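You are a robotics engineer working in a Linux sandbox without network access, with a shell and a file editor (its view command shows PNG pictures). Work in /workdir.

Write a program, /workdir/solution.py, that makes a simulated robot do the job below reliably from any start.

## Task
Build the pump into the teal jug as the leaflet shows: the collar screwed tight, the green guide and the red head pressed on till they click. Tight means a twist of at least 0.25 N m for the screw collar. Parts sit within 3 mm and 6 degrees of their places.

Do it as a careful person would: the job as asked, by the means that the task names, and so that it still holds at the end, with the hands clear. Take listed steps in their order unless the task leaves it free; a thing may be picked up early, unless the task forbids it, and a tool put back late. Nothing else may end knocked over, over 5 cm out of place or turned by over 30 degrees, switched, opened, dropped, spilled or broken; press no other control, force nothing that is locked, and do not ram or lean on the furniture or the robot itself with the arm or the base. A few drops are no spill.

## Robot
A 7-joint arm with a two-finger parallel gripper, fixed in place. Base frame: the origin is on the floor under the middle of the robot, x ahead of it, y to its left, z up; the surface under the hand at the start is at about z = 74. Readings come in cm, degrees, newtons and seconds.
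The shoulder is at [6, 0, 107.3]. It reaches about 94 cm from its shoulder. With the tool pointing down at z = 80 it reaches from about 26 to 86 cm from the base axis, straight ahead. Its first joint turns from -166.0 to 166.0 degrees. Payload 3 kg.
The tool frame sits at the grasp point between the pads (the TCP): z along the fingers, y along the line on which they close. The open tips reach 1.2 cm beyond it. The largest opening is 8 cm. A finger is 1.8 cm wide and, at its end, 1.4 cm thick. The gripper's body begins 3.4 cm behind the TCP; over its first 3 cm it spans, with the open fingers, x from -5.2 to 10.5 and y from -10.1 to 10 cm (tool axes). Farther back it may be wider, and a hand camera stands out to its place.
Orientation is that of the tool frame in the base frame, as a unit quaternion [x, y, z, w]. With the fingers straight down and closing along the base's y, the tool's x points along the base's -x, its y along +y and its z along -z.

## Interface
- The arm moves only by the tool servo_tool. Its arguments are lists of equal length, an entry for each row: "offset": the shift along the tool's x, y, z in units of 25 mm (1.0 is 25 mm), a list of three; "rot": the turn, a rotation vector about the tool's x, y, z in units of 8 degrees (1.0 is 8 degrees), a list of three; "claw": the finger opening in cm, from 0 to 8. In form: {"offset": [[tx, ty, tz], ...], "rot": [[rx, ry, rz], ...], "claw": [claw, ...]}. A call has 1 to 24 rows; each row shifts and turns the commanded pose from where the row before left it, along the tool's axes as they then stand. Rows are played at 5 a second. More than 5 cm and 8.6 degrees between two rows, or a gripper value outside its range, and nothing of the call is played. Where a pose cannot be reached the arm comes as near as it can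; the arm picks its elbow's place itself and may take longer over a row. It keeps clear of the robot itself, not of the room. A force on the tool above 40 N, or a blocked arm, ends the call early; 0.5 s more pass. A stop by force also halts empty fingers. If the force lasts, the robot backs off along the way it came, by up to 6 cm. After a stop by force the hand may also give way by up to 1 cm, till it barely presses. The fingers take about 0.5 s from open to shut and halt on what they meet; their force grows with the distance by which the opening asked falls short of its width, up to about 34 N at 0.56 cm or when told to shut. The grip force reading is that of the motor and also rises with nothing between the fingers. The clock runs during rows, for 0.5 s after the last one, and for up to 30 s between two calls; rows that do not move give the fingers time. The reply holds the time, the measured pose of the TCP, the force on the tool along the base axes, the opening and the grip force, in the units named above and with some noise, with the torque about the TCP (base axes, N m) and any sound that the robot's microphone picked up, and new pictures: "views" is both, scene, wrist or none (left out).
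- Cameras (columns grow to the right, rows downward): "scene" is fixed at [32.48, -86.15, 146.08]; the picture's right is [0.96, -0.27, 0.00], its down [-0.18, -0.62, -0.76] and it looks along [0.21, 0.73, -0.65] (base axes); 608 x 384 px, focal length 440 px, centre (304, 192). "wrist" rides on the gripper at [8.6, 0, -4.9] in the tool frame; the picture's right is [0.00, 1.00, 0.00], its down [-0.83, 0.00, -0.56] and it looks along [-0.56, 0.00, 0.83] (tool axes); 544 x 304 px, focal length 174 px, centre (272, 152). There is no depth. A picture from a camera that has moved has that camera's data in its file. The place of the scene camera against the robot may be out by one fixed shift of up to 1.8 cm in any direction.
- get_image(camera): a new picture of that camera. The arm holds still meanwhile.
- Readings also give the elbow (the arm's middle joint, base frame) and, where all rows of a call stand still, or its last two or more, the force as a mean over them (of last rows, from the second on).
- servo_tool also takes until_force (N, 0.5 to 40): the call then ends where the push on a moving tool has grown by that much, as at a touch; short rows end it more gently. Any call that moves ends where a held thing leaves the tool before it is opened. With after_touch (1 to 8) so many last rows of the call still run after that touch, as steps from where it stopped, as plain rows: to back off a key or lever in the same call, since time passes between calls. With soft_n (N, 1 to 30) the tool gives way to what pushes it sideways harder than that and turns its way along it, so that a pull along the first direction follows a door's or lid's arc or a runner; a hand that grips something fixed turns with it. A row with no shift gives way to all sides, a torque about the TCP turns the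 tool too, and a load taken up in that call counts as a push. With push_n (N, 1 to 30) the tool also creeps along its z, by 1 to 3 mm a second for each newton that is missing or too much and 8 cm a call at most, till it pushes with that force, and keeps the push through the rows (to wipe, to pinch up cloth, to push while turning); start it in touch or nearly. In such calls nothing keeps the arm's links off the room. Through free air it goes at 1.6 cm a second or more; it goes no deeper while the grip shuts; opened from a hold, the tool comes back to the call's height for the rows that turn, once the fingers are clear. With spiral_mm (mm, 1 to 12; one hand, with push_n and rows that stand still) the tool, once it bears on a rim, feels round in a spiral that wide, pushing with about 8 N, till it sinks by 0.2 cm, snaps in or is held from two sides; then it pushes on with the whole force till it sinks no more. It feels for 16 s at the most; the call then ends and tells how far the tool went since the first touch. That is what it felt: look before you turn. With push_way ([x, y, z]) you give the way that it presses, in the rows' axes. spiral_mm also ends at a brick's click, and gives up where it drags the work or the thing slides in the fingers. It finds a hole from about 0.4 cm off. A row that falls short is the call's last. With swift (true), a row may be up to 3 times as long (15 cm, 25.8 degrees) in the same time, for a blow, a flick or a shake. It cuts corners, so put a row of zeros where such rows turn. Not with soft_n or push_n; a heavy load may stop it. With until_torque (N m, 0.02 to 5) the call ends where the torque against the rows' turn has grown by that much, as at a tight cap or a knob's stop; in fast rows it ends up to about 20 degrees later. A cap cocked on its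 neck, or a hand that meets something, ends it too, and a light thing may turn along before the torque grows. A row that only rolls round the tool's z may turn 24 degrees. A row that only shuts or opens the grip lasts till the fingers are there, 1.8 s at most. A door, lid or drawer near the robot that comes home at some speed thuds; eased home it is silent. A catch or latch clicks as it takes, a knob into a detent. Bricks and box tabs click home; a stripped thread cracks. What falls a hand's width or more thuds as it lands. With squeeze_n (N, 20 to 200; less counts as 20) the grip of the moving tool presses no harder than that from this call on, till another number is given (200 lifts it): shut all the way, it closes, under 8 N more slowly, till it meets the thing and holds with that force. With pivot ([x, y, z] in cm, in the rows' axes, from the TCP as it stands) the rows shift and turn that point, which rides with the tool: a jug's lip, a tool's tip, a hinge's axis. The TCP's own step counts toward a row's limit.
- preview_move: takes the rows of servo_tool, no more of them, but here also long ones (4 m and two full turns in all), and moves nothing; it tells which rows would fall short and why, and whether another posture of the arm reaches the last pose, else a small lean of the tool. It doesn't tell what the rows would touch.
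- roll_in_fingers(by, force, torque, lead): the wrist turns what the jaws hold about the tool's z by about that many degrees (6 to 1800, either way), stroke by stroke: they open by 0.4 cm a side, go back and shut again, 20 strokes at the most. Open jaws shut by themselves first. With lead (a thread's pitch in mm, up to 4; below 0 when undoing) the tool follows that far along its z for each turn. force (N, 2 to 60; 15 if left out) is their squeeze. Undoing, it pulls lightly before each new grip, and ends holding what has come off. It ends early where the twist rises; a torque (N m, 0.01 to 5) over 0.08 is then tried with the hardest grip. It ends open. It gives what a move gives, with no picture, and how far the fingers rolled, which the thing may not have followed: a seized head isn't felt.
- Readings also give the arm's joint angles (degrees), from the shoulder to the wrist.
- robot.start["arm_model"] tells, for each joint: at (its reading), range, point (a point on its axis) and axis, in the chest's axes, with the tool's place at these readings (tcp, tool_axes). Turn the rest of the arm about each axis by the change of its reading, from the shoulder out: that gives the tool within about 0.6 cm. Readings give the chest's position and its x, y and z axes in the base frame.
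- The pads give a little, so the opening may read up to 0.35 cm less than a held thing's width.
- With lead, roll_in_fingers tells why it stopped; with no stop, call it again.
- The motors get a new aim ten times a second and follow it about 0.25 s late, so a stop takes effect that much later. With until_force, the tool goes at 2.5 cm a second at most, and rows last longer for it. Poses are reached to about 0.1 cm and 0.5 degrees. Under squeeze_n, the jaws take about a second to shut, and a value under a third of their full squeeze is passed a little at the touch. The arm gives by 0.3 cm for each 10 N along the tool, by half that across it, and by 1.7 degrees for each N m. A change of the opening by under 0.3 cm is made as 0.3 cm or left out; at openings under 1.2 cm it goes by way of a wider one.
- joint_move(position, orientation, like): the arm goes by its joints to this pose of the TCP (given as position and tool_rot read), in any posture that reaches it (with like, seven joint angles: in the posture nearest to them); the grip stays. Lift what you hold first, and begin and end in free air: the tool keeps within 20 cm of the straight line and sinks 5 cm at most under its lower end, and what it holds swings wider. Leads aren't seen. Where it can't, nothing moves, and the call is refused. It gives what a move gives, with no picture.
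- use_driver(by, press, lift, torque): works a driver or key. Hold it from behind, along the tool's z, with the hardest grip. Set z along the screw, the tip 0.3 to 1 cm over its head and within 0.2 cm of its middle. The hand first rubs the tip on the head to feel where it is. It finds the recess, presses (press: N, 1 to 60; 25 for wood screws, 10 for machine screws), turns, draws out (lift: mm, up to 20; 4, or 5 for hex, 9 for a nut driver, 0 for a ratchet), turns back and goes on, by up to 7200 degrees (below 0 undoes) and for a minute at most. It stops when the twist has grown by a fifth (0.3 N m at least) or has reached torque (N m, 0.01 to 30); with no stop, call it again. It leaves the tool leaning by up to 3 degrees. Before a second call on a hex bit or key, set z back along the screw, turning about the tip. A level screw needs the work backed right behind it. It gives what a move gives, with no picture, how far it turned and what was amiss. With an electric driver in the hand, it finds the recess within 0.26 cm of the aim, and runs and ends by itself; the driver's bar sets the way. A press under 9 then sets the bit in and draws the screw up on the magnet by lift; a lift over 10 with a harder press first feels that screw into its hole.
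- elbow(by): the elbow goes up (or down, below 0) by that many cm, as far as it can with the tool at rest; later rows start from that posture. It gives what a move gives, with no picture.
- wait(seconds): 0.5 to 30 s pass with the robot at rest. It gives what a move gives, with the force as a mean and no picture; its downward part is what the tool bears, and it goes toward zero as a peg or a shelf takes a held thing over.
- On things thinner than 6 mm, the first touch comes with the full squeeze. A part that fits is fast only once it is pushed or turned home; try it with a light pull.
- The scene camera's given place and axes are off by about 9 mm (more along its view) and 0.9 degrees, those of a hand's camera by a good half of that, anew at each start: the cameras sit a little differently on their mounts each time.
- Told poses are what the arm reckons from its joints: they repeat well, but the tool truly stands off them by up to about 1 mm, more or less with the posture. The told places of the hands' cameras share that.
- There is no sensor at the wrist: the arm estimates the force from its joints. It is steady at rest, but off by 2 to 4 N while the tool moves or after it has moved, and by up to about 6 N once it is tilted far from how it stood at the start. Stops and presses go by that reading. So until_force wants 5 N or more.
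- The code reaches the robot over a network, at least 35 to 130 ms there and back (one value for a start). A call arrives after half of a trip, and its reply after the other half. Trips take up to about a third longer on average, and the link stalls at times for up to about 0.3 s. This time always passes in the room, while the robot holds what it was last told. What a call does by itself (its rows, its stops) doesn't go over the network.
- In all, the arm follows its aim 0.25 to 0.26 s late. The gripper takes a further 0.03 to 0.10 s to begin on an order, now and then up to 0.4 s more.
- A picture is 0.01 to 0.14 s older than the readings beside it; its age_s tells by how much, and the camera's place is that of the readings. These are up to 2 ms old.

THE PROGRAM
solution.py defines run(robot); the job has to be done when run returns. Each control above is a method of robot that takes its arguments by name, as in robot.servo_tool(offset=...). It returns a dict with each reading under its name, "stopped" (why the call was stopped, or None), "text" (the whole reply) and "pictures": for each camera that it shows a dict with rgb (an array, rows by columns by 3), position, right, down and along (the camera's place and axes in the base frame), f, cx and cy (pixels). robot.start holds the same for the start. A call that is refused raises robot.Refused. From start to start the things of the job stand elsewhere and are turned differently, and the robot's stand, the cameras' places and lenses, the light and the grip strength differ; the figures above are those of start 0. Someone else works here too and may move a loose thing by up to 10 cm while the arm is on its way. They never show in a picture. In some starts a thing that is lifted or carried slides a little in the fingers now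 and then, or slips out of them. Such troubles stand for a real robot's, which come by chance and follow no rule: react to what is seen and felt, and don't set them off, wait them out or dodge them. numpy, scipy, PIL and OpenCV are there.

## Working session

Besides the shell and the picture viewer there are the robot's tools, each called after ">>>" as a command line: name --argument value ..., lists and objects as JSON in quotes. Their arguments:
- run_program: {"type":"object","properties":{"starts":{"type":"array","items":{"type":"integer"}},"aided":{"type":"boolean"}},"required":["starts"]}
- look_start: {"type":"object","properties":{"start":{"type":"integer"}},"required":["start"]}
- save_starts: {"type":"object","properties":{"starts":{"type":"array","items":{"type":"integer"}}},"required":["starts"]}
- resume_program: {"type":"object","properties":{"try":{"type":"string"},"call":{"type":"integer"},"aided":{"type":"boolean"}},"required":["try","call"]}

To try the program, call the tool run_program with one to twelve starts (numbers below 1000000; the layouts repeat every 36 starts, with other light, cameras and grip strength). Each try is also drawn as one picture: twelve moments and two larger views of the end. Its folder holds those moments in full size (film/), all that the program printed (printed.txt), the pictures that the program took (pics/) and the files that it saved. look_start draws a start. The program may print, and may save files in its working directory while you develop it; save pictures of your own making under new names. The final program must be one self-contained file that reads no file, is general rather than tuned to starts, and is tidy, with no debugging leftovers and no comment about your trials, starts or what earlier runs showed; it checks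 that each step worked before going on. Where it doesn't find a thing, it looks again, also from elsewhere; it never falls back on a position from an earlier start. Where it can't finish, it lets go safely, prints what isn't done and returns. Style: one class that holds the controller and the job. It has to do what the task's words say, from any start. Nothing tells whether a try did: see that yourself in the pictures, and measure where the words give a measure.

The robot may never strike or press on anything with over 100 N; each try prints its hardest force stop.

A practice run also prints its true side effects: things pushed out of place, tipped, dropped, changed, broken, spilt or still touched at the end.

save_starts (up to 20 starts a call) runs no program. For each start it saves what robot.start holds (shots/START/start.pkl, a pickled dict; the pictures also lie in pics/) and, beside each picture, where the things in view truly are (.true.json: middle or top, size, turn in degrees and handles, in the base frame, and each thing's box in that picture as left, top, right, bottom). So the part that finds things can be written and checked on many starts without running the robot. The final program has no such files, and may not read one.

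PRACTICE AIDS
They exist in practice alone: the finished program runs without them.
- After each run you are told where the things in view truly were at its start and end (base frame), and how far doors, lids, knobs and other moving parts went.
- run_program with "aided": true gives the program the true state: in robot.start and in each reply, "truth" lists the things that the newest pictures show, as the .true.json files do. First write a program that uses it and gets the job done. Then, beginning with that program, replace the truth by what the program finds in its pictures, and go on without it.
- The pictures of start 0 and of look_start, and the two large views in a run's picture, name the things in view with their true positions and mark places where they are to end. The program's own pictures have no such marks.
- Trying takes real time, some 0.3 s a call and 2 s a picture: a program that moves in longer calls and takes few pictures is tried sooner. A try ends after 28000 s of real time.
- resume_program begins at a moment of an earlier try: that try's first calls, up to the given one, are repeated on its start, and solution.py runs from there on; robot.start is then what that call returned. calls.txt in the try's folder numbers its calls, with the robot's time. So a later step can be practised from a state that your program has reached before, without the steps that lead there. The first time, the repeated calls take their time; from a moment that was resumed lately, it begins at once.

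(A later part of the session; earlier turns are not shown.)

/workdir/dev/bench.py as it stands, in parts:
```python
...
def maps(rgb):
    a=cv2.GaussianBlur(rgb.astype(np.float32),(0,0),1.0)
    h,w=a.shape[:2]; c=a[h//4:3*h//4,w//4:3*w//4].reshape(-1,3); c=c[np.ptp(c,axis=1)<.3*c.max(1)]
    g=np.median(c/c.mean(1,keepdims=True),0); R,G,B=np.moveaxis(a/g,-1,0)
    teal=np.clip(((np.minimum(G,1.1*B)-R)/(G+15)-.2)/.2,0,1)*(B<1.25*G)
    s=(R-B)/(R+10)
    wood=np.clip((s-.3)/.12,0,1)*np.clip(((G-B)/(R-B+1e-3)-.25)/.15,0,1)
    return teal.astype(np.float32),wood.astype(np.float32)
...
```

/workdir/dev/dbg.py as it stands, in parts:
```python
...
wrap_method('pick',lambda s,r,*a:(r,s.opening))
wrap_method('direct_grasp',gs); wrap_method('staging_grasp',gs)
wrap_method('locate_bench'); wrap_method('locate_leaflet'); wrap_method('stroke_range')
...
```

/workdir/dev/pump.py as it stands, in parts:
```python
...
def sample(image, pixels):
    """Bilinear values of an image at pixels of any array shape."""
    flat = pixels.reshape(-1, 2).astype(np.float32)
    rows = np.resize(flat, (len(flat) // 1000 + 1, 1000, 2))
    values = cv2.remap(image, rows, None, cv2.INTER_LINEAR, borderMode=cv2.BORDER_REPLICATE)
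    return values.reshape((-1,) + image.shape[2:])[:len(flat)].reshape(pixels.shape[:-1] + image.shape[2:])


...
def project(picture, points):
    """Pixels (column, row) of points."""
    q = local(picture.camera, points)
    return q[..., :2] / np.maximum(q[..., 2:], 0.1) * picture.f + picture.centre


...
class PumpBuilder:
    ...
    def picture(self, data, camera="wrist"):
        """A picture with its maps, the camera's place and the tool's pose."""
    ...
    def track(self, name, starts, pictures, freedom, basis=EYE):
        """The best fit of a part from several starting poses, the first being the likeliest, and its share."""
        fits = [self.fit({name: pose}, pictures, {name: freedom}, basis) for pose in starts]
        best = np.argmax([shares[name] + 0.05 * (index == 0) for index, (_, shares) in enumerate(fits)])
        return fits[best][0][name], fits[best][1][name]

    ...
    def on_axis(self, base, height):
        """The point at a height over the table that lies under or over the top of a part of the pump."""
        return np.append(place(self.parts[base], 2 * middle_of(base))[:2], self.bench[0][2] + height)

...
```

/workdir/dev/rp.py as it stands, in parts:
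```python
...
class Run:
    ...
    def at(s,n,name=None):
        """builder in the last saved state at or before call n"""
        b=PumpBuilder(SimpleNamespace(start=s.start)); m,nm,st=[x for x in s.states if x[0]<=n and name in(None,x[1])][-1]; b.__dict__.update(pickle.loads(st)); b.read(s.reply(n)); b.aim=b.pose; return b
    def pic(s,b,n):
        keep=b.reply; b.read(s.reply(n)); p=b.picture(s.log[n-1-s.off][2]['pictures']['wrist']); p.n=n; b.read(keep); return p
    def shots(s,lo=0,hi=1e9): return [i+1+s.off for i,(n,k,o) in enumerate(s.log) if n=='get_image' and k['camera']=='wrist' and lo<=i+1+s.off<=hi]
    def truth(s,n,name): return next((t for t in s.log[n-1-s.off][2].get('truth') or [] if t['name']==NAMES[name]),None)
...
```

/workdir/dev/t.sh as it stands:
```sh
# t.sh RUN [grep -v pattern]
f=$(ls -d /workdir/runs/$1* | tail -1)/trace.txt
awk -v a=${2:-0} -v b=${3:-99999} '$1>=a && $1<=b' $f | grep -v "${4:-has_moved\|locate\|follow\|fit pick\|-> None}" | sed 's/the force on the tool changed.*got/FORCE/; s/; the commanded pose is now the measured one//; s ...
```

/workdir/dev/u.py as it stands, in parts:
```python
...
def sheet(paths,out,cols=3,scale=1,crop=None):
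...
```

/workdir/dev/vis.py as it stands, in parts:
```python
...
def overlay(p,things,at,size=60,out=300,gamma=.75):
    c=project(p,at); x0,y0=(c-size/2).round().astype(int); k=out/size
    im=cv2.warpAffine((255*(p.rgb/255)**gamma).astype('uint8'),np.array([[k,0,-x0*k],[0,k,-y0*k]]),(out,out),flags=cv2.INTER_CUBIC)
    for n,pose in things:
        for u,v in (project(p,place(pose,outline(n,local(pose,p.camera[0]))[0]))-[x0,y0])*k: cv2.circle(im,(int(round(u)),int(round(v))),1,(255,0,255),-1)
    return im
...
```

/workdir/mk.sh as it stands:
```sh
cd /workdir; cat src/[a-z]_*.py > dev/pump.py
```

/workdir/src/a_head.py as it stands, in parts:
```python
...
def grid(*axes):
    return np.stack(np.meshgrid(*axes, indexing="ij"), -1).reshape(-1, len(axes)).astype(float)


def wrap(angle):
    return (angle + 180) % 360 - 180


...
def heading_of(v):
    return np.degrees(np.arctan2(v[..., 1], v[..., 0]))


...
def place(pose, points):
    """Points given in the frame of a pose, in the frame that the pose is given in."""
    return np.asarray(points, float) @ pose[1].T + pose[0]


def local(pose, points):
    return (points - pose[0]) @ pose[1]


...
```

```bash
cd /workdir; ls runs | tail -8; sh dev/t.sh 032_*9 2>/dev/null | head -5; ls runs/$(ls runs | tail -1); cat dev/vis.py dev/tv.py dev/rec.py dev/ts3.py dev/lay.py
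```

```text
027_start10
028_start10
029_start10
030_start10
031_start9
032_start15
032_start16
032_start9
 28 calibrate -> [-0.26 0.15 -0.81 0.24 -0.49 -0.01] z 74.00 err [-0.02 0.01 0. ] tilt 0.0/0 yaw 0.1
 37 calibrate -> [-0.26 0.14 -0.81 0.22 -0.48 -0.01] z 74.00 err [-0.02 0. -0. ] tilt 0.0/0 yaw 0.1
 37 find seal 9 True 1.42=0.86+0.91 (array([11.47, -6.42, 0.75]), 'err [-0.14 -0.01 0.04] tilt 0.0/0')
 37 find piston 9 True 1.35=0.90+0.82 (array([-2.12, 33.85, 3.5 ]), 'err [ 0.02 0.05 -0. ] tilt 0.0/0')
 37 find guide 9 True 1.44=0.86+0.93 (array([ -4.28, -15.46, 0.85]), 'err [-0.08 0.03 0.05] tilt 0.0/0')
calls.txt
film
film.png
log.pkl
pics
printed.txt
solution.py
states.pkl
trace.txt
from pump import *
from u import sheet
def overlay(p,things,at,size=60,out=300,gamma=.75):
    c=project(p,at); x0,y0=(c-size/2).round().astype(int); k=out/size
    im=cv2.warpAffine((255*(p.rgb/255)**gamma).astype('uint8'),np.array([[k,0,-x0*k],[0,k,-y0*k]]),(out,out),flags=cv2.INTER_CUBIC)
    for n,pose in things:
        for u,v in (project(p,place(pose,outline(n,local(pose,p.camera[0]))[0]))-[x0,y0])*k: cv2.circle(im,(int(round(u)),int(round(v))),1,(255,0,255),-1)
    return im
def bestview(b,P,at,n='seal',k=0):
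    w=[sample(b.open_ground(p,'seal'),project(p,at+part_points('seal'))).mean()/np.linalg.norm(at-p.camera[0]) for p in P]
    return P[np.argsort(w)[::-1][k]]
def label(im,t): cv2.putText(im,t,(3,14),0,.5,(0,255,0),1); return im
from ts3 import *
from vis import *
def restore(s):
    b,sc,P=replay(s); b.bench,b.leaflet,b.mount,b.parts=pickle.load(open('st/%d.pkl'%s,'rb')); b.remount(P,b.mount); return b,P
if __name__=='__main__':
  ims=[]
  for a in sys.argv[1:]:
    s,n=a.split(':'); b,P=restore(int(s)); tr=n.endswith('T'); n=n.rstrip('T')
    pose=tpose(n,alltruth(int(s))[NAMES[n]]) if tr else b.parts[n]; at=place(pose,middle_of(n))
    ims.append(label(overlay(bestview(b,P,at),[] if tr else [(n,pose)],at,dict(barrel=120,head=100).get(n,50),260),a+str(local(b.bench,at).round()[:2])))
  sheet(ims,'m.png',cols=6)
import pickle, time, numpy as np
class Rec:
    """records calls and replies"""
    def __init__(s,robot): s._r=robot; s.start=robot.start; s.Refused=robot.Refused; s.log=[]; s.t0=time.time(); s.n=0
    def __getattr__(s,name):
        f=getattr(s._r,name)
        def call(**kw):
            s.n+=1
            try: o=f(**kw)
            except s.Refused as e: s.log.append((name,kw,e.args[0] if e.args else '')); print('  REFUSED',name,e); raise
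            s.log.append((name,kw,o)); return o
        return call
    def save(s): pickle.dump((dict(s.start),s.log),open('log.pkl','wb')); print('real %.0f s'%(time.time()-s.t0))
from ts1 import *
import pickle
NAMES=dict(seal='neck seal',piston='pump piston',guide='stem guide',ring='dose ring',head='pump head',collar='screw collar',barrel='pump barrel',spring='pump spring',ball='valve ball')
def tpose(n,t):
    if n=='barrel': R=turn(UP,t['yaw']-90)@turn(EYE[1],t['tilt']); return np.array(t['centre'])-6.6*R[:,2],R
    R=turn(UP,t['yaw']); p=np.array([*t['centre'][:2],t['foot_top_z'][0] if 'foot_top_z' in t else 74])
    return (p-2.05*R[:,0] if n=='head' else p),R
def perr(n,p,t):
    q=tpose(n,t); e=place(p,middle_of(n))-place(q,middle_of(n)); a=np.degrees(np.arccos(np.clip(p[1][:,2]@q[1][:,2],-1,1)))
    if n=='head': a=np.linalg.norm(turn_between(p[1],q[1]))
    return e,a
def prep(s):
    b,sc,P=replay(s)
    b.locate_bench([sc]); seen=b.bench; b.locate_bench(P[:1]); sc.camera=compose(b.bench,relative(seen,sc.camera)); b.locate_leaflet([sc,P[0]])
    b.bench,d=b.locate(P,BENCH_MARKS,np.array([[*b.bench[0][:2],heading_of(b.bench[1][:,0])]]),True); b.locate_leaflet(P); b.parts['neck']=b.bench
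    ps,sh=b.fit({'neck':b.bench},P,{'neck':[.2,.2,.03,.001,.001,.001]},calibrate=True,reaches=(4,3,3,2,2,1.5)); b.bench=b.parts['neck']=ps['neck']; b.nsh=sh['neck']
    return b,P
if __name__=='__main__':
  for s in range(*map(int,sys.argv[1:])):
    b,P=prep(s); T=alltruth(s); t0=time.time(); out=[]
    for n in NAMES:
        b.find(n,P); q='%.2f+%.2f'%b.last_find[2:]
        if n in b.parts and NAMES[n] in T: e,a=perr(n,b.parts[n],T[NAMES[n]]); out.append('%s %s %.1f/%.0f%s'%(n[:3],q,np.linalg.norm(e),a,'!!' if np.linalg.norm(e)>.6 or (a>8 and n!='barrel') else ''))
        else: out.append('%s %s MISS'%(n[:3],q))
    m0=b.mount.copy(); use={n:p for n,p in b.parts.items() if n not in('spring','ball')}
    ps,sh=b.fit(use,P,{n:resting_freedom(p) for n,p in use.items()},calibrate=True); b.parts.update(ps)
    pickle.dump((b.bench,b.leaflet,b.mount,b.parts),open('st/%d.pkl'%s,'wb'))
    print(s,'%.2f'%b.nsh,b.mount-m0,' | '.join(o for o in out if '!' in o or 'MISS' in o or o[:3] in('spr','bal')),'%.0fs'%(time.time()-t0),flush=True)
from tp import *
ims=[]
for s in map(int,sys.argv[1:]):
    b=state(s); G=place(b.bench,grid(np.arange(28,-22,-.2),np.arange(44,-22,-.2),[.9])); im=np.full((len(G),3),255,np.uint8)
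    im[b.fixture_distance(G-.6*UP)<0]=(225,205,170); im[b.fixture_distance(G)<0]=(170,130,70); im[b.fixture_distance(G+5*UP)<0]=(60,130,130)
    r=np.linalg.norm((G-b.shoulder)[:,:2],axis=1); im[np.abs(r-72)<.12]=(200,0,200)
    col=dict(seal=(255,120,0),piston=(0,0,255),guide=(0,180,0),ring=(200,200,0),head=(220,0,0),collar=(0,0,0),barrel=(150,150,150),spring=(0,200,255),ball=(255,0,255))
    for n,c in col.items():
        for z in (-.3,.6): im[part_distance(n,local(b.parts[n],G+z*UP))<0]=c
    im=im.reshape(250,330,3).copy(); cv2.putText(im,'%d h%.0f'%(s,heading_of(b.bench[1][:,0])-heading_of(b.bench[0]-b.shoulder)),(3,240),0,.6,(0,0,0),1); ims.append(np.pad(im,((1,1),(1,1),(0,0))))
sheet(ims,'m.png',cols=5)
```

```bash
cd /workdir; cat dev/u.py | head -30; sh dev/t.sh 032_start9 200 | head -150; cat runs/032_start9/printed.txt | head -40
```

```text
import json,pickle,numpy as np
from PIL import Image
def load(s): return pickle.load(open(f'/workdir/shots/{s}/start.pkl','rb'))
def truth(s):
    T={}
    for c in('scene','wrist'):
        for t in json.load(open(f'/workdir/shots/{s}/pics/000_{c}.true.json'))['things']: T[t['name']]=t
    return T
def ray(p,u,v):
    d=np.array(p['along'])+np.array(p['right'])*(u-p['cx'])/p['f']+np.array(p['down'])*(v-p['cy'])/p['f']
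    return np.array(p['position']),d/np.linalg.norm(d)
def onz(p,u,v,z):
    o,d=ray(p,u,v); return o+d*(z-o[2])/d[2]
def proj(p,X):
    d=np.asarray(X,float)-np.array(p['position']); z=d@np.array(p['along'])
    return np.stack([p['cx']+p['f']*(d@np.array(p['right']))/z,p['cy']+p['f']*(d@np.array(p['down']))/z],-1)
def pic(path):
    p=json.load(open(path.replace('.png','.json'))); p['rgb']=np.array(Image.open(path).convert('RGB')); return p
def sheet(paths,out,cols=3,scale=1,crop=None):
    ims=[Image.open(p).convert('RGB') if isinstance(p,str) else Image.fromarray(p) for p in paths]
    if crop: ims=[m.crop(crop) for m in ims]
    ims=[m.resize((int(m.width*scale),int(m.height*scale)),Image.BICUBIC) for m in ims]
    w=max(m.width for m in ims);h=max(m.height for m in ims)
    W=Image.new('RGB',(w*cols,h*((len(ims)+cols-1)//cols)))
    for i,m in enumerate(ims): W.paste(m,(w*(i%cols),h*(i//cols)))
    W.save(out)
 205 find piston 2 True 1.41=0.89+0.89 (array([-2.21, 33.78, 3.5 ]), 'err [-0.08 -0.02 0. ] tilt 0.0/0')
 205 direct_grasp piston -> kind [0. 0. 0.3 0. 1.3] cost 0.4 op 2.3 h 80
 212 fit measure_grip piston 1 share 0.85 d [ 0.04 0.01 -0. ] [-0. -0.06 0. ] err [-0.02 0.03 -0. ] tilt 0.1/0
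 213 pick piston -> (True, 1.02)
 218 fit measure_grip piston 1 share 0.89 d [-0. 0. -0.03] [ 0.01 -0.57 0. ] err [-0.02 0. -0.05] tilt 0.5/0
 226 let_go -> [ 0.14 -0.05 12.75]
 231 | stopped in row 15: FORCE z 20.97 F [-0.6 -0.3 2. ]
 233 push 30 -> [ 0.38 -0.02 20.74]
 234 press_home piston -> True
 240 fit inspect piston 2 share 0.92 d [ 0.03 -0.07 -0.08] [-0.26 -0.11 -0. ] err [-0.06 0.03 -0.03] tilt 0.3/0
 240 inspect piston -> -0.08
 246 find collar 2 True 1.18=0.44+0.88 (array([ 10.16, -19.81, 1. ]), 'err [-0.03 0. 0. ] tilt 0.0/0')
 246 direct_grasp collar -> kind [-35. 0. 0.3 0. 1.3] cost 0.4 op 6.0 h 30
 253 fit measure_grip collar 1 share 0.79 d [ 0.01 0. -0.01] [-0. 0.01 0. ] err [-0.05 -0.05 -0.01] tilt 0.0/0
 254 pick collar -> (True, 4.62)
 259 fit measure_grip collar 1 share 0.81 d [ 0.02 0.01 -0.03] [ 0.01 -0.42 0.01] err [-0.04 0. -0.1 ] tilt 0.6/0
 266 let_go -> [ 0.09 -0.19 13.3 ]
 266 stroke_range -> ((130.0), 220.0, array([ 12.23, 16.18, -10.15, 131.92, -69.94, 26.16, -64.07]))
 273 orbit -70 7 -> -70 [ 0.07 -0.09 14.81] M [-0.19, -0.11, 0.17]
 274 orbit -70 7 -> -69 [ 0.06 -0. 14.72] M [-0.31, 0.14, 0.2]
 275 orbit -70 7 -> -70 [ 0.09 0.03 14.68] M [-0.16, -0.07, -0.02]
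 279 orbit 210.23 8 -> 210 [ 0.24 -0.16 14.48] M [-0.22, 0.14, 0.17]
 282 orbit -70 7 -> -70 [ 0.07 -0.06 14.68] M [-0.04, 0.17, 0.21]
 283 orbit -70 7 -> -70 [ 0.03 0.01 14.6 ] M [-0.04, -0.12, 0.03]
 284 orbit -70 7 -> -70 [ 0.07 0.06 14.55] M [0.01, 0.15, 0.17]
 288 orbit 209.97 8 -> 210 [ 0.22 -0.15 14.4 ] M [0.05, 0.08, 0.22]
 291 orbit -70 7 -> -70 [ 0.03 -0.11 14.54] M [-0.05, 0.12, 0.26]
 292 orbit -70 7 -> -70 [ 0.01 -0. 14.47] M [-0.15, 0.09, 0.25]
 293 orbit -69.68 7 -> -69 [ 0.1 0.08 14.43] M [0.18, -0.09, -0.01]
 297 orbit 209.76 8 -> 210 [ 0.24 -0.28 14.35] M [0.09, -0.18, 0.19]
 300 orbit -70 7 -> -70 [ 0.1 -0. 14.34] M [-0.11, -0.02, 0.29]
 301 orbit -70 7 -> -70 [ 0.06 0.01 14.3 ] M [-0.03, -0.01, 0.07]
 302 orbit -70 7 -> -70 [ 0.09 0.02 14.21] M [0.17, -0.18, 0.01]
 306 orbit 210.09 8 -> 210 [ 0.21 -0.07 14.07] M [-0.08, -0.16, 0.17]
 309 orbit -70 7 -> -70 [ 0. -0.11 14.2 ] M [-0.14, -0.06, 0.35]
 310 | stopped in row 7: the torque grew by the amount asked z 14.28 F [4.5 1.9 0.7]
 310 orbit -70 7 -> -31 [ 0.16 0.06 14.12] M [-0.1, 0.29, 0.25]
 311 orbit -5 1.50 -> -3 [ 0.19 0.07 14.16] M [-0.08, 0.0, 1.09]
 316 twist -> 0.74
 322 twist -> 0.29
 323 screw_collar -> True
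 331 fit inspect collar 2 share 0.86 d [-0.16 0.06 -0.05] [-0.66 -0.48 0. ] err [-0.02 0. -0.04] tilt 0.8/0
 331 inspect collar -> -0.05
 338 find guide 2 True 1.44=0.86+0.93 (array([ -4.25, -15.5 , 0.85]), 'err [-0.05 -0. 0.05] tilt 0.0/0')
 338 direct_grasp guide -> kind [0. 0. 0.3 0. 1.3] cost 0.4 op 4.5 h 30
 345 fit measure_grip guide 1 share 0.86 d [-0.01 0. -0. ] [-0. 0.02 0.01] err [ 0. -0.04 0.05] tilt 0.1/0
 346 pick guide -> (True, 3.04)
 351 fit measure_grip guide 1 share 0.87 d [ 0.01 0. -0.01] [-0. 0.27 -0. ] err [-0.03 -0.02 -0.06] tilt 0.4/0
 357 let_go -> [ 0.03 -0.04 14.76]
 362 | stopped in row 15: FORCE z 17.71 F [0.3 0. 1.6]
 363 | heard: snap z 17.59 F [-10.1 0.3 30.1]
 364 push 30 -> [-0.01 0.14 17.58]
 365 press_home guide -> True
 373 fit inspect guide 2 share 0.89 d [-0.05 -0. -0.07] [-0.05 0.75 -0. ] err [-0.12 0.01 0.04] tilt 0.8/0
 373 inspect guide -> -0.07
 379 find ring 2 True 1.45=0.87+0.94 (array([ 3.85, -15.65, 0.6 ]), 'err [-0.06 -0.04 0.01] tilt 0.0/0')
 379 direct_grasp ring -> kind [0. 0. 0.55 0. 1.3 ] cost 0.8 op 3.4 h 50
 389 find ring 2 True 1.39=0.75+0.93 (array([ 7.95, -12.2 , 0.6 ]), 'err [-0.06 0.01 0. ] tilt 0.0/0')
 395 find ring 2 True 1.44=0.88+0.92 (array([ 7.97, -12.19, 0.6 ]), 'err [-0.04 0.02 0. ] tilt 0.0/0')
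 395 direct_grasp ring -> kind [10. 0. 0.55 0. 1.3 ] cost 1.7 op 3.4 h 70
 403 fit measure_grip ring 1 share 0.88 d [-0.01 -0. -0.01] [0. 0.01 0. ] err [-0.06 0.01 -0.01] tilt 0.0/0
 404 pick ring -> (True, 1.98)
 409 fit measure_grip ring 1 share 0.83 d [ 0.01 0. -0.01] [-0. 0.25 -0. ] err [-0.02 -0.06 -0.03] tilt 0.2/0
 416 let_go -> [ 0.04 -0.09 16.39]
 424 fit inspect ring 2 share 0.85 d [-0.01 -0.03 -0.1 ] [-0.48 0.22 -0. ] err [ 0.02 0.02 -0.05] tilt 0.5/0
 424 inspect ring -> -0.10
 442 find head 2 True 1.48=0.88+0.96 (array([-11.28, 0.92, 1.2 ]), 'err [-0.02 0.02 0. ] tilt 0.0/0 yaw -0.4')
 442 direct_grasp head -> kind [10. 0. 0.3 0. 1.3] cost 3.6 op 4.9 h 10
 451 fit measure_grip head 1 share 0.54 d [0.07 0. 0.01] [-0. -0.05 -0.41] err [-0.18 0. 0. ] tilt 0.1/0 yaw 4.1
 452 pick head -> (True, 3.47)
 457 fit measure_grip head 1 share 0.66 d [-0. -0.03 0.04] [-0. -0.47 -0.07] err [0.03 0.04 0.04] tilt 0.5/0 yaw -1.1
 464 let_go -> [ 0.06 -0. 19.03]
 467 | stopped in row 15: FORCE z 22.62 F [-0.8 0.9 1.5]
 468 | heard: snap z 22.08 F [-4.5 0.6 29.4]
 469 push 30 -> [ 0.23 -0. 22.07]
 470 press_home head -> True
 476 fit inspect head 2 share 0.88 d [ 0.01 0.05 -0.06] [-0.22 -0.52 0.35] err [-0.04 -0.04 -0.05] tilt 0.6/0 yaw -0.6
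 476 inspect head -> -0.06
the seal slipped out of the fingers; trying again
  REFUSED joint_move it found no way there; nothing moved
  REFUSED joint_move it found no way there; nothing moved
  REFUSED joint_move it found no way there; nothing moved
the arm refuses to move; trying again
the pump is built
real 1138 s
calls 476
```

View /workdir/runs/032_start9/film.png

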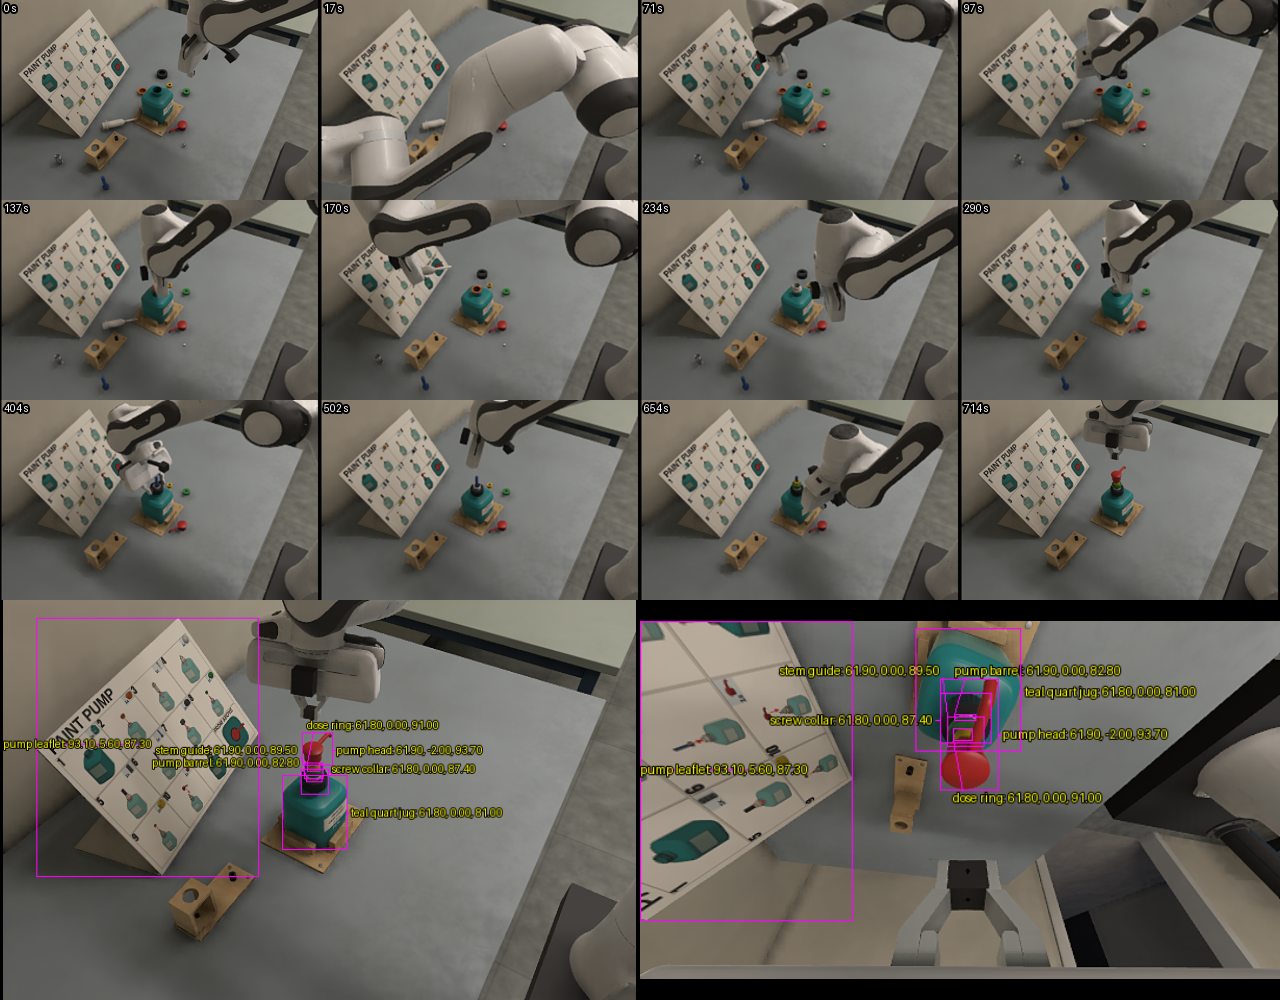

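```bash
cd /workdir/dev; sh ../mk.sh; cd /workdir/dev; sed -i "s/gs=lambda s,r,\*a: r and .*/gs=lambda s,r,*a: r and 'op %.1f st %.1f h %.0f tilt %.0f j %s'%(r.opening,r.station,heading_of(r.pose[1][:,1])-90,180-tilt_of(r.pose[1]),r.joints.round())/; s/wrap_method('staging_grasp',gs)/wrap_method('any_grasp',lambda s,r,*a:(gs(s,r),s.last_any))/" dbg.py
cat > q7.py <<'E'
from rp import *
R=Run('032_start9'); b=R.at(331,'inspect')
ns=R.shots(200,480); print(ns)
ims=[]
for n in [ns[1],ns[2],*R.shots(324,331),*R.shots(366,373)]:
    p=R.pic(b,n); print(n,R.truth(n,'neck')); ims.append((255*(p.rgb/255)**.75).astype('uint8'))
sheet(ims,'m.png',cols=2,scale=1.3)
E
OMP_NUM_THREADS=1 python q7.py
```

```text
[202, 205, 209, 212, 218, 237, 240, 243, 246, 250, 253, 259, 328, 331, 335, 338, 342, 345, 351, 370, 373, 376, 379, 383, 386, 389, 392, 395, 400, 403, 409, 421, 424, 428, 437, 442, 448, 451, 457, 473, 476]
205 {'name': 'teal quart jug', 'centre': [61.8, 0.0, 81.0], 'size': [10.0, 10.0, 12.8], 'yaw': -90.0, 'tilt': 0, 'foot_top_z': [74.6, 87.4]}
209 {'name': 'teal quart jug', 'centre': [61.8, 0.0, 81.0], 'size': [10.0, 10.0, 12.8], 'yaw': -90.0, 'tilt': 0, 'foot_top_z': [74.6, 87.4]}
328 {'name': 'teal quart jug', 'centre': [61.8, 0.0, 81.0], 'size': [10.0, 10.0, 12.8], 'yaw': -95.0, 'tilt': 0, 'foot_top_z': [74.6, 87.4]}
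331 {'name': 'teal quart jug', 'centre': [61.8, 0.0, 81.0], 'size': [10.0, 10.0, 12.8], 'yaw': -95.0, 'tilt': 0, 'foot_top_z': [74.6, 87.4]}
370 {'name': 'teal quart jug', 'centre': [61.8, 0.0, 81.0], 'size': [10.0, 10.0, 12.8], 'yaw': -95.0, 'tilt': 0, 'foot_top_z': [74.6, 87.4]}
373 {'name': 'teal quart jug', 'centre': [61.8, 0.0, 81.0], 'size': [10.0, 10.0, 12.8], 'yaw': -95.0, 'tilt': 0, 'foot_top_z': [74.6, 87.4]}
```

View /workdir/dev/m.png

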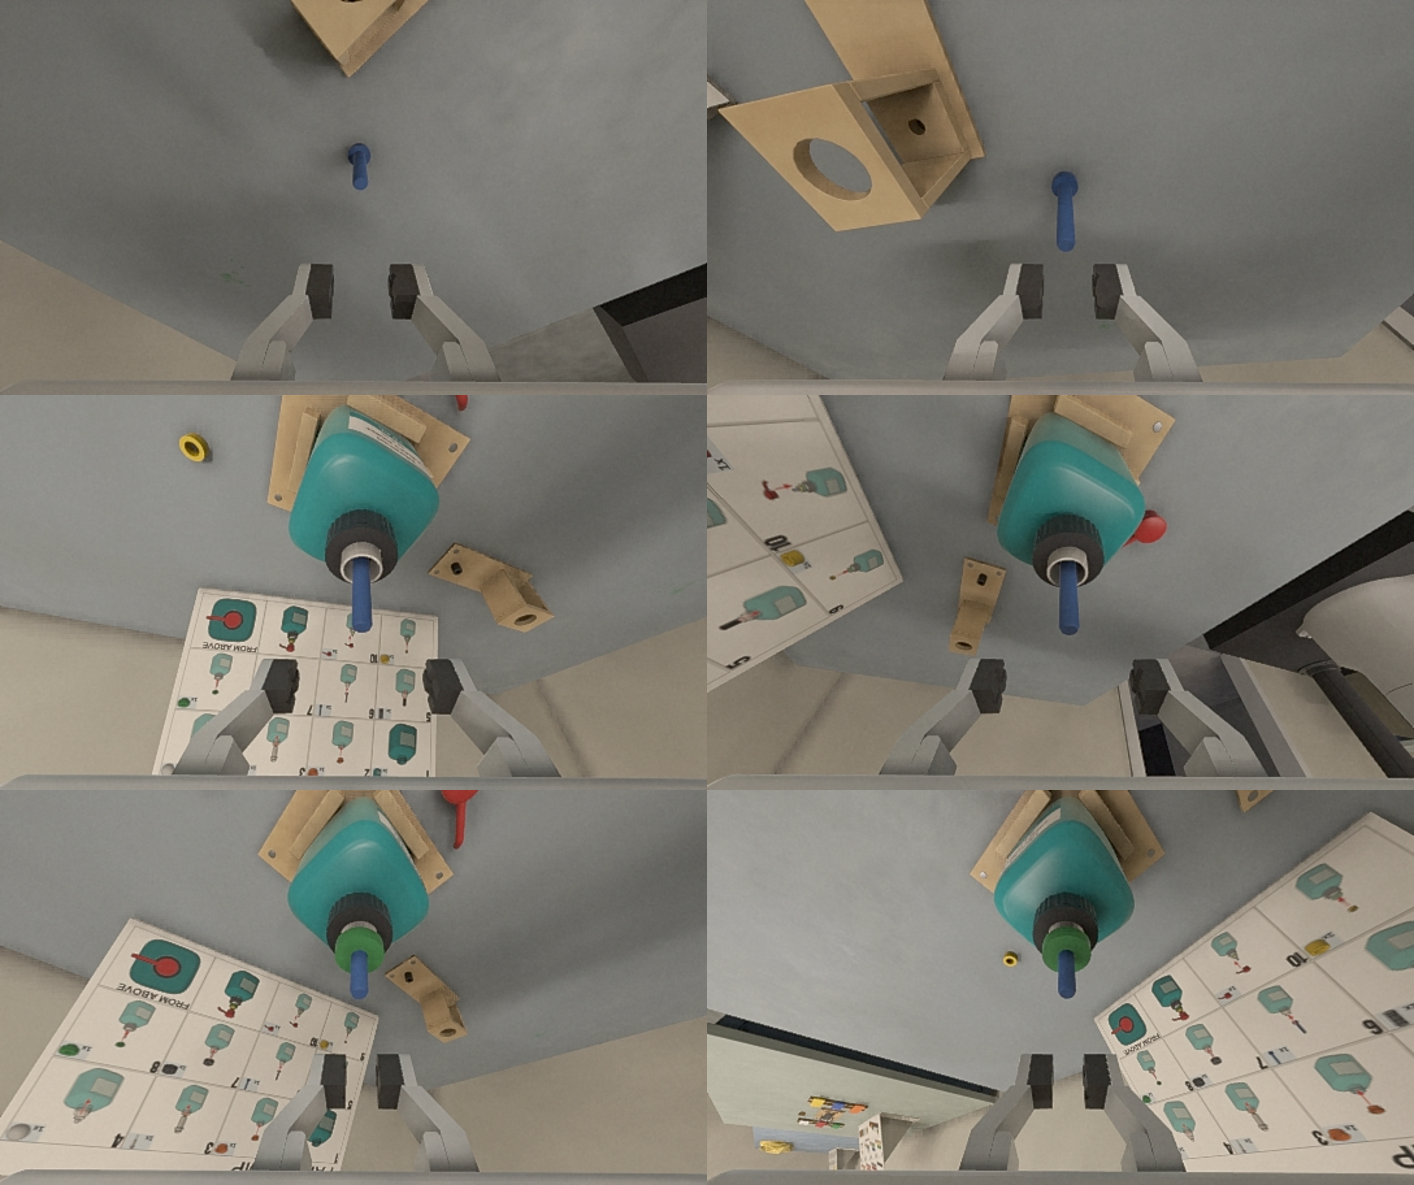

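```bash
cd /workdir/dev; cat > q7.py <<'E'
from rp import *
def jug_turn(b,picture,z=9):
    radius, angle = grid(np.arange(4, 7, 0.1), np.radians(np.arange(0, 360, 2))).T
    points = place(b.bench, np.column_stack([radius*np.cos(angle), radius*np.sin(angle), 0*angle + z]))
    cover = sample(picture.maps["jug"], project(picture, points))
    c=-np.mean(cover * np.exp(4j*angle))
    return np.degrees(np.angle(c)) / 4, abs(c), sample(picture.clear,project(picture,points)).mean()
ims=[]
for tag in ('032_start9','032_start16','032_start15'):
    R=Run(tag); b=R.at(60)
    for n in R.shots():
        p=R.pic(b,n); d=local(b.bench,p.camera[0])
        if np.hypot(*d[:2])<4.5:
            t=R.truth(n,'neck'); print(tag,n,d,[np.round(jug_turn(b,p,z),2) for z in(8,9,10)],wrap(t['yaw']+90-heading_of(b.bench[1][:,0])) if t else None)
            ims.append((255*p.maps['jug'][...,None]*[.5,.5,.5]+p.rgb*.5).astype('uint8'))
sheet(ims[:6],'m.png',cols=3,scale=.8)
E
OMP_NUM_THREADS=1 python q7.py
```

```text
032_start9 31 [ 1.07  0.3  27.29] [array([0.11, 0.08, 1.  ]), array([0.12, 0.08, 1.  ]), array([0.16, 0.07, 1.  ])] -0.07224161910562543
032_start9 167 [ 0.33 -0.13 29.33] [array([0.02, 0.08, 1.  ]), array([-0.01,  0.08,  1.  ]), array([-0.05,  0.07,  1.  ])] -0.07224161910562543
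032_start9 199 [ 0.32 -0.09 29.36] [array([-0.1 ,  0.08,  1.  ]), array([-0.11,  0.08,  1.  ]), array([-0.13,  0.07,  1.  ])] -0.07224161910562543
032_start9 259 [ 0.44 -3.92 33.04] [array([-38.93,   0.03,   0.96]), array([-35.84,   0.02,   0.94]), array([-22.07,   0.01,   0.92])] -0.07224161910562543
032_start16 31 [ 1.04 -0.02 26.5 ] [array([0.02, 0.08, 1.  ]), array([-0.  ,  0.08,  1.  ]), array([-0.03,  0.07,  1.  ])] -0.17163913362554695
032_start16 151 [ 0.18  0.18 28.62] [array([-0.26,  0.08,  1.  ]), array([-0.3 ,  0.08,  1.  ]), array([-0.31,  0.07,  1.  ])] -0.17163913362554695
032_start16 183 [ 0.21  0.14 28.6 ] [array([-0.08,  0.08,  1.  ]), array([-0.09,  0.08,  1.  ]), array([-0.11,  0.07,  1.  ])] -0.17163913362554695
032_start16 258 [ 1.77 -3.52 32.32] [array([-10.59,   0.12,   0.97]), array([-9.82,  0.11,  0.95]), array([-8.45,  0.09,  0.93])] -0.17163913362554695
032_start15 31 [ 1.37 -0.19 26.75] [array([0.12, 0.08, 1.  ]), array([0.1 , 0.08, 1.  ]), array([0.13, 0.07, 1.  ])] 0.15181890100021178
```

View /workdir/dev/m.png

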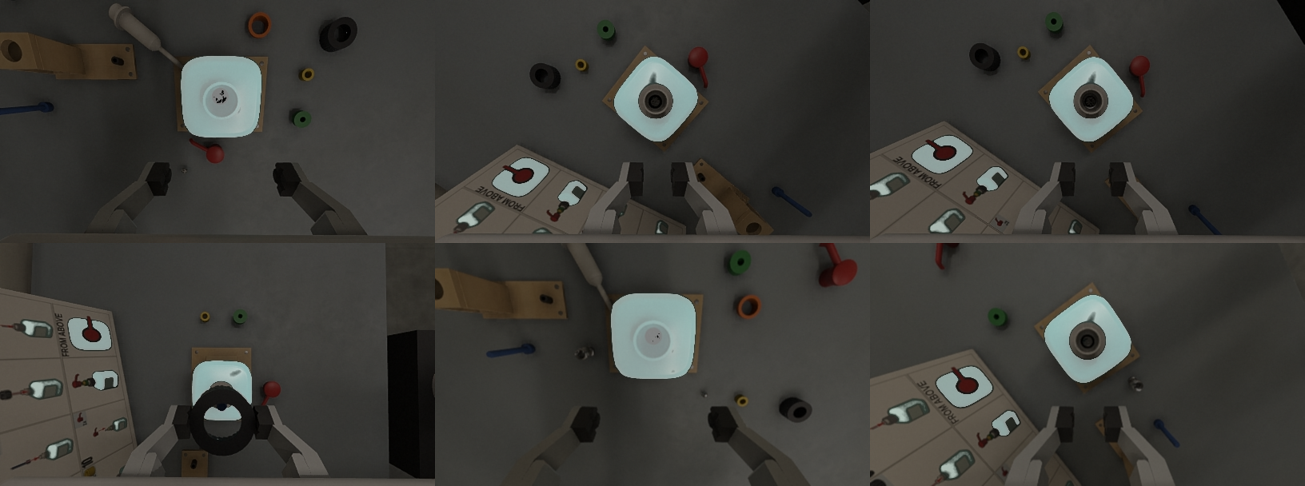

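```bash
cd /workdir/dev; cat > q7.py <<'E'
from rp import *
ims=[]
for tag,ns in (('032_start9',(167,199)),('032_start16',(151,183))):
    R=Run(tag)
    for n in ns:
        b=R.at(n,'inspect'); p=R.pic(b,n)
        b.parts.pop('ball',None); b.parts.pop('spring',None)
        for name in('ball','spring'):
            home=b.on_axis('barrel',STEPS[name].seat)
            print(tag,n,name,b.track(name,[(home,EYE)],[p],[0.2, 0.2, 0.02, 0.3, 0.3, 0.01])[1])
        ims.append(overlay(p,[],b.on_axis('barrel',12),50,300,.6))
sheet(ims,'m.png',cols=4)
E
OMP_NUM_THREADS=1 python q7.py; grep -n "slipped\|again" ../runs/03*/printed.txt; for r in 032_start9 032_start16; do grep -n "left the tool\|left\|thud\|heard" ../runs/$r/trace.txt | cut -c1-200; done
```

```text
032_start9 167 ball 0.78125
032_start9 167 spring 0.6344086021505376
032_start9 199 ball 0.65625
032_start9 199 spring 0.7634408602150538
032_start16 151 ball 0.84375
032_start16 151 spring 0.6774193548387096
032_start16 183 ball 0.5625
032_start16 183 spring 0.7311827956989247
../runs/031_start9/printed.txt:1:the spring doesn't go in; trying again
../runs/031_start9/printed.txt:2:the spring slipped out of the fingers; trying again
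../runs/031_start9/printed.txt:4:the spring doesn't go in; trying again
../runs/031_start9/printed.txt:5:there is no free way for the arm; trying again
../runs/031_start9/printed.txt:6:there is no free way for the arm; trying again
../runs/032_start15/printed.txt:1:there is no free way for the arm; trying again
../runs/032_start15/printed.txt:2:there is no free way for the arm; trying again
../runs/032_start15/printed.txt:3:there is no free way for the arm; trying again
../runs/032_start15/printed.txt:4:there is no free way for the arm; trying again
../runs/032_start15/printed.txt:5:there is no free way for the arm; trying again
../runs/032_start16/printed.txt:2:the piston slipped out of the fingers; trying again
../runs/032_start16/printed.txt:3:the guide slipped out of the fingers; trying again
../runs/032_start9/printed.txt:1:the seal slipped out of the fingers; trying again
../runs/032_start9/printed.txt:5:the arm refuses to move; trying again
26:  53    | stopped in row 3: the held thing left the tool; the commanded pose is now the measured one z 5.96 F [-1.2 -1.   0.6]
163: 363    | heard: snap z 17.59 F [-10.1   0.3  30.1]
201: 468    | heard: snap z 22.08 F [-4.5  0.6 29.4]
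90: 197    | stopped in row 3: the held thing left the tool; the commanded pose is now the measured one z 9.90 F [ 0.2 -1.1 -1.3]
166: 379    | stopped in row 3: the held thing left the tool; the commanded pose is now the measured one z 5.88 F [ 0.2 -1.4 -1.6]
178: 413    | heard: snap z 17.60 F [ -5.8 -12.3  30.8]
212: 486    | heard: snap z 22.07 F [-4.2 -8.6 30. ]
```

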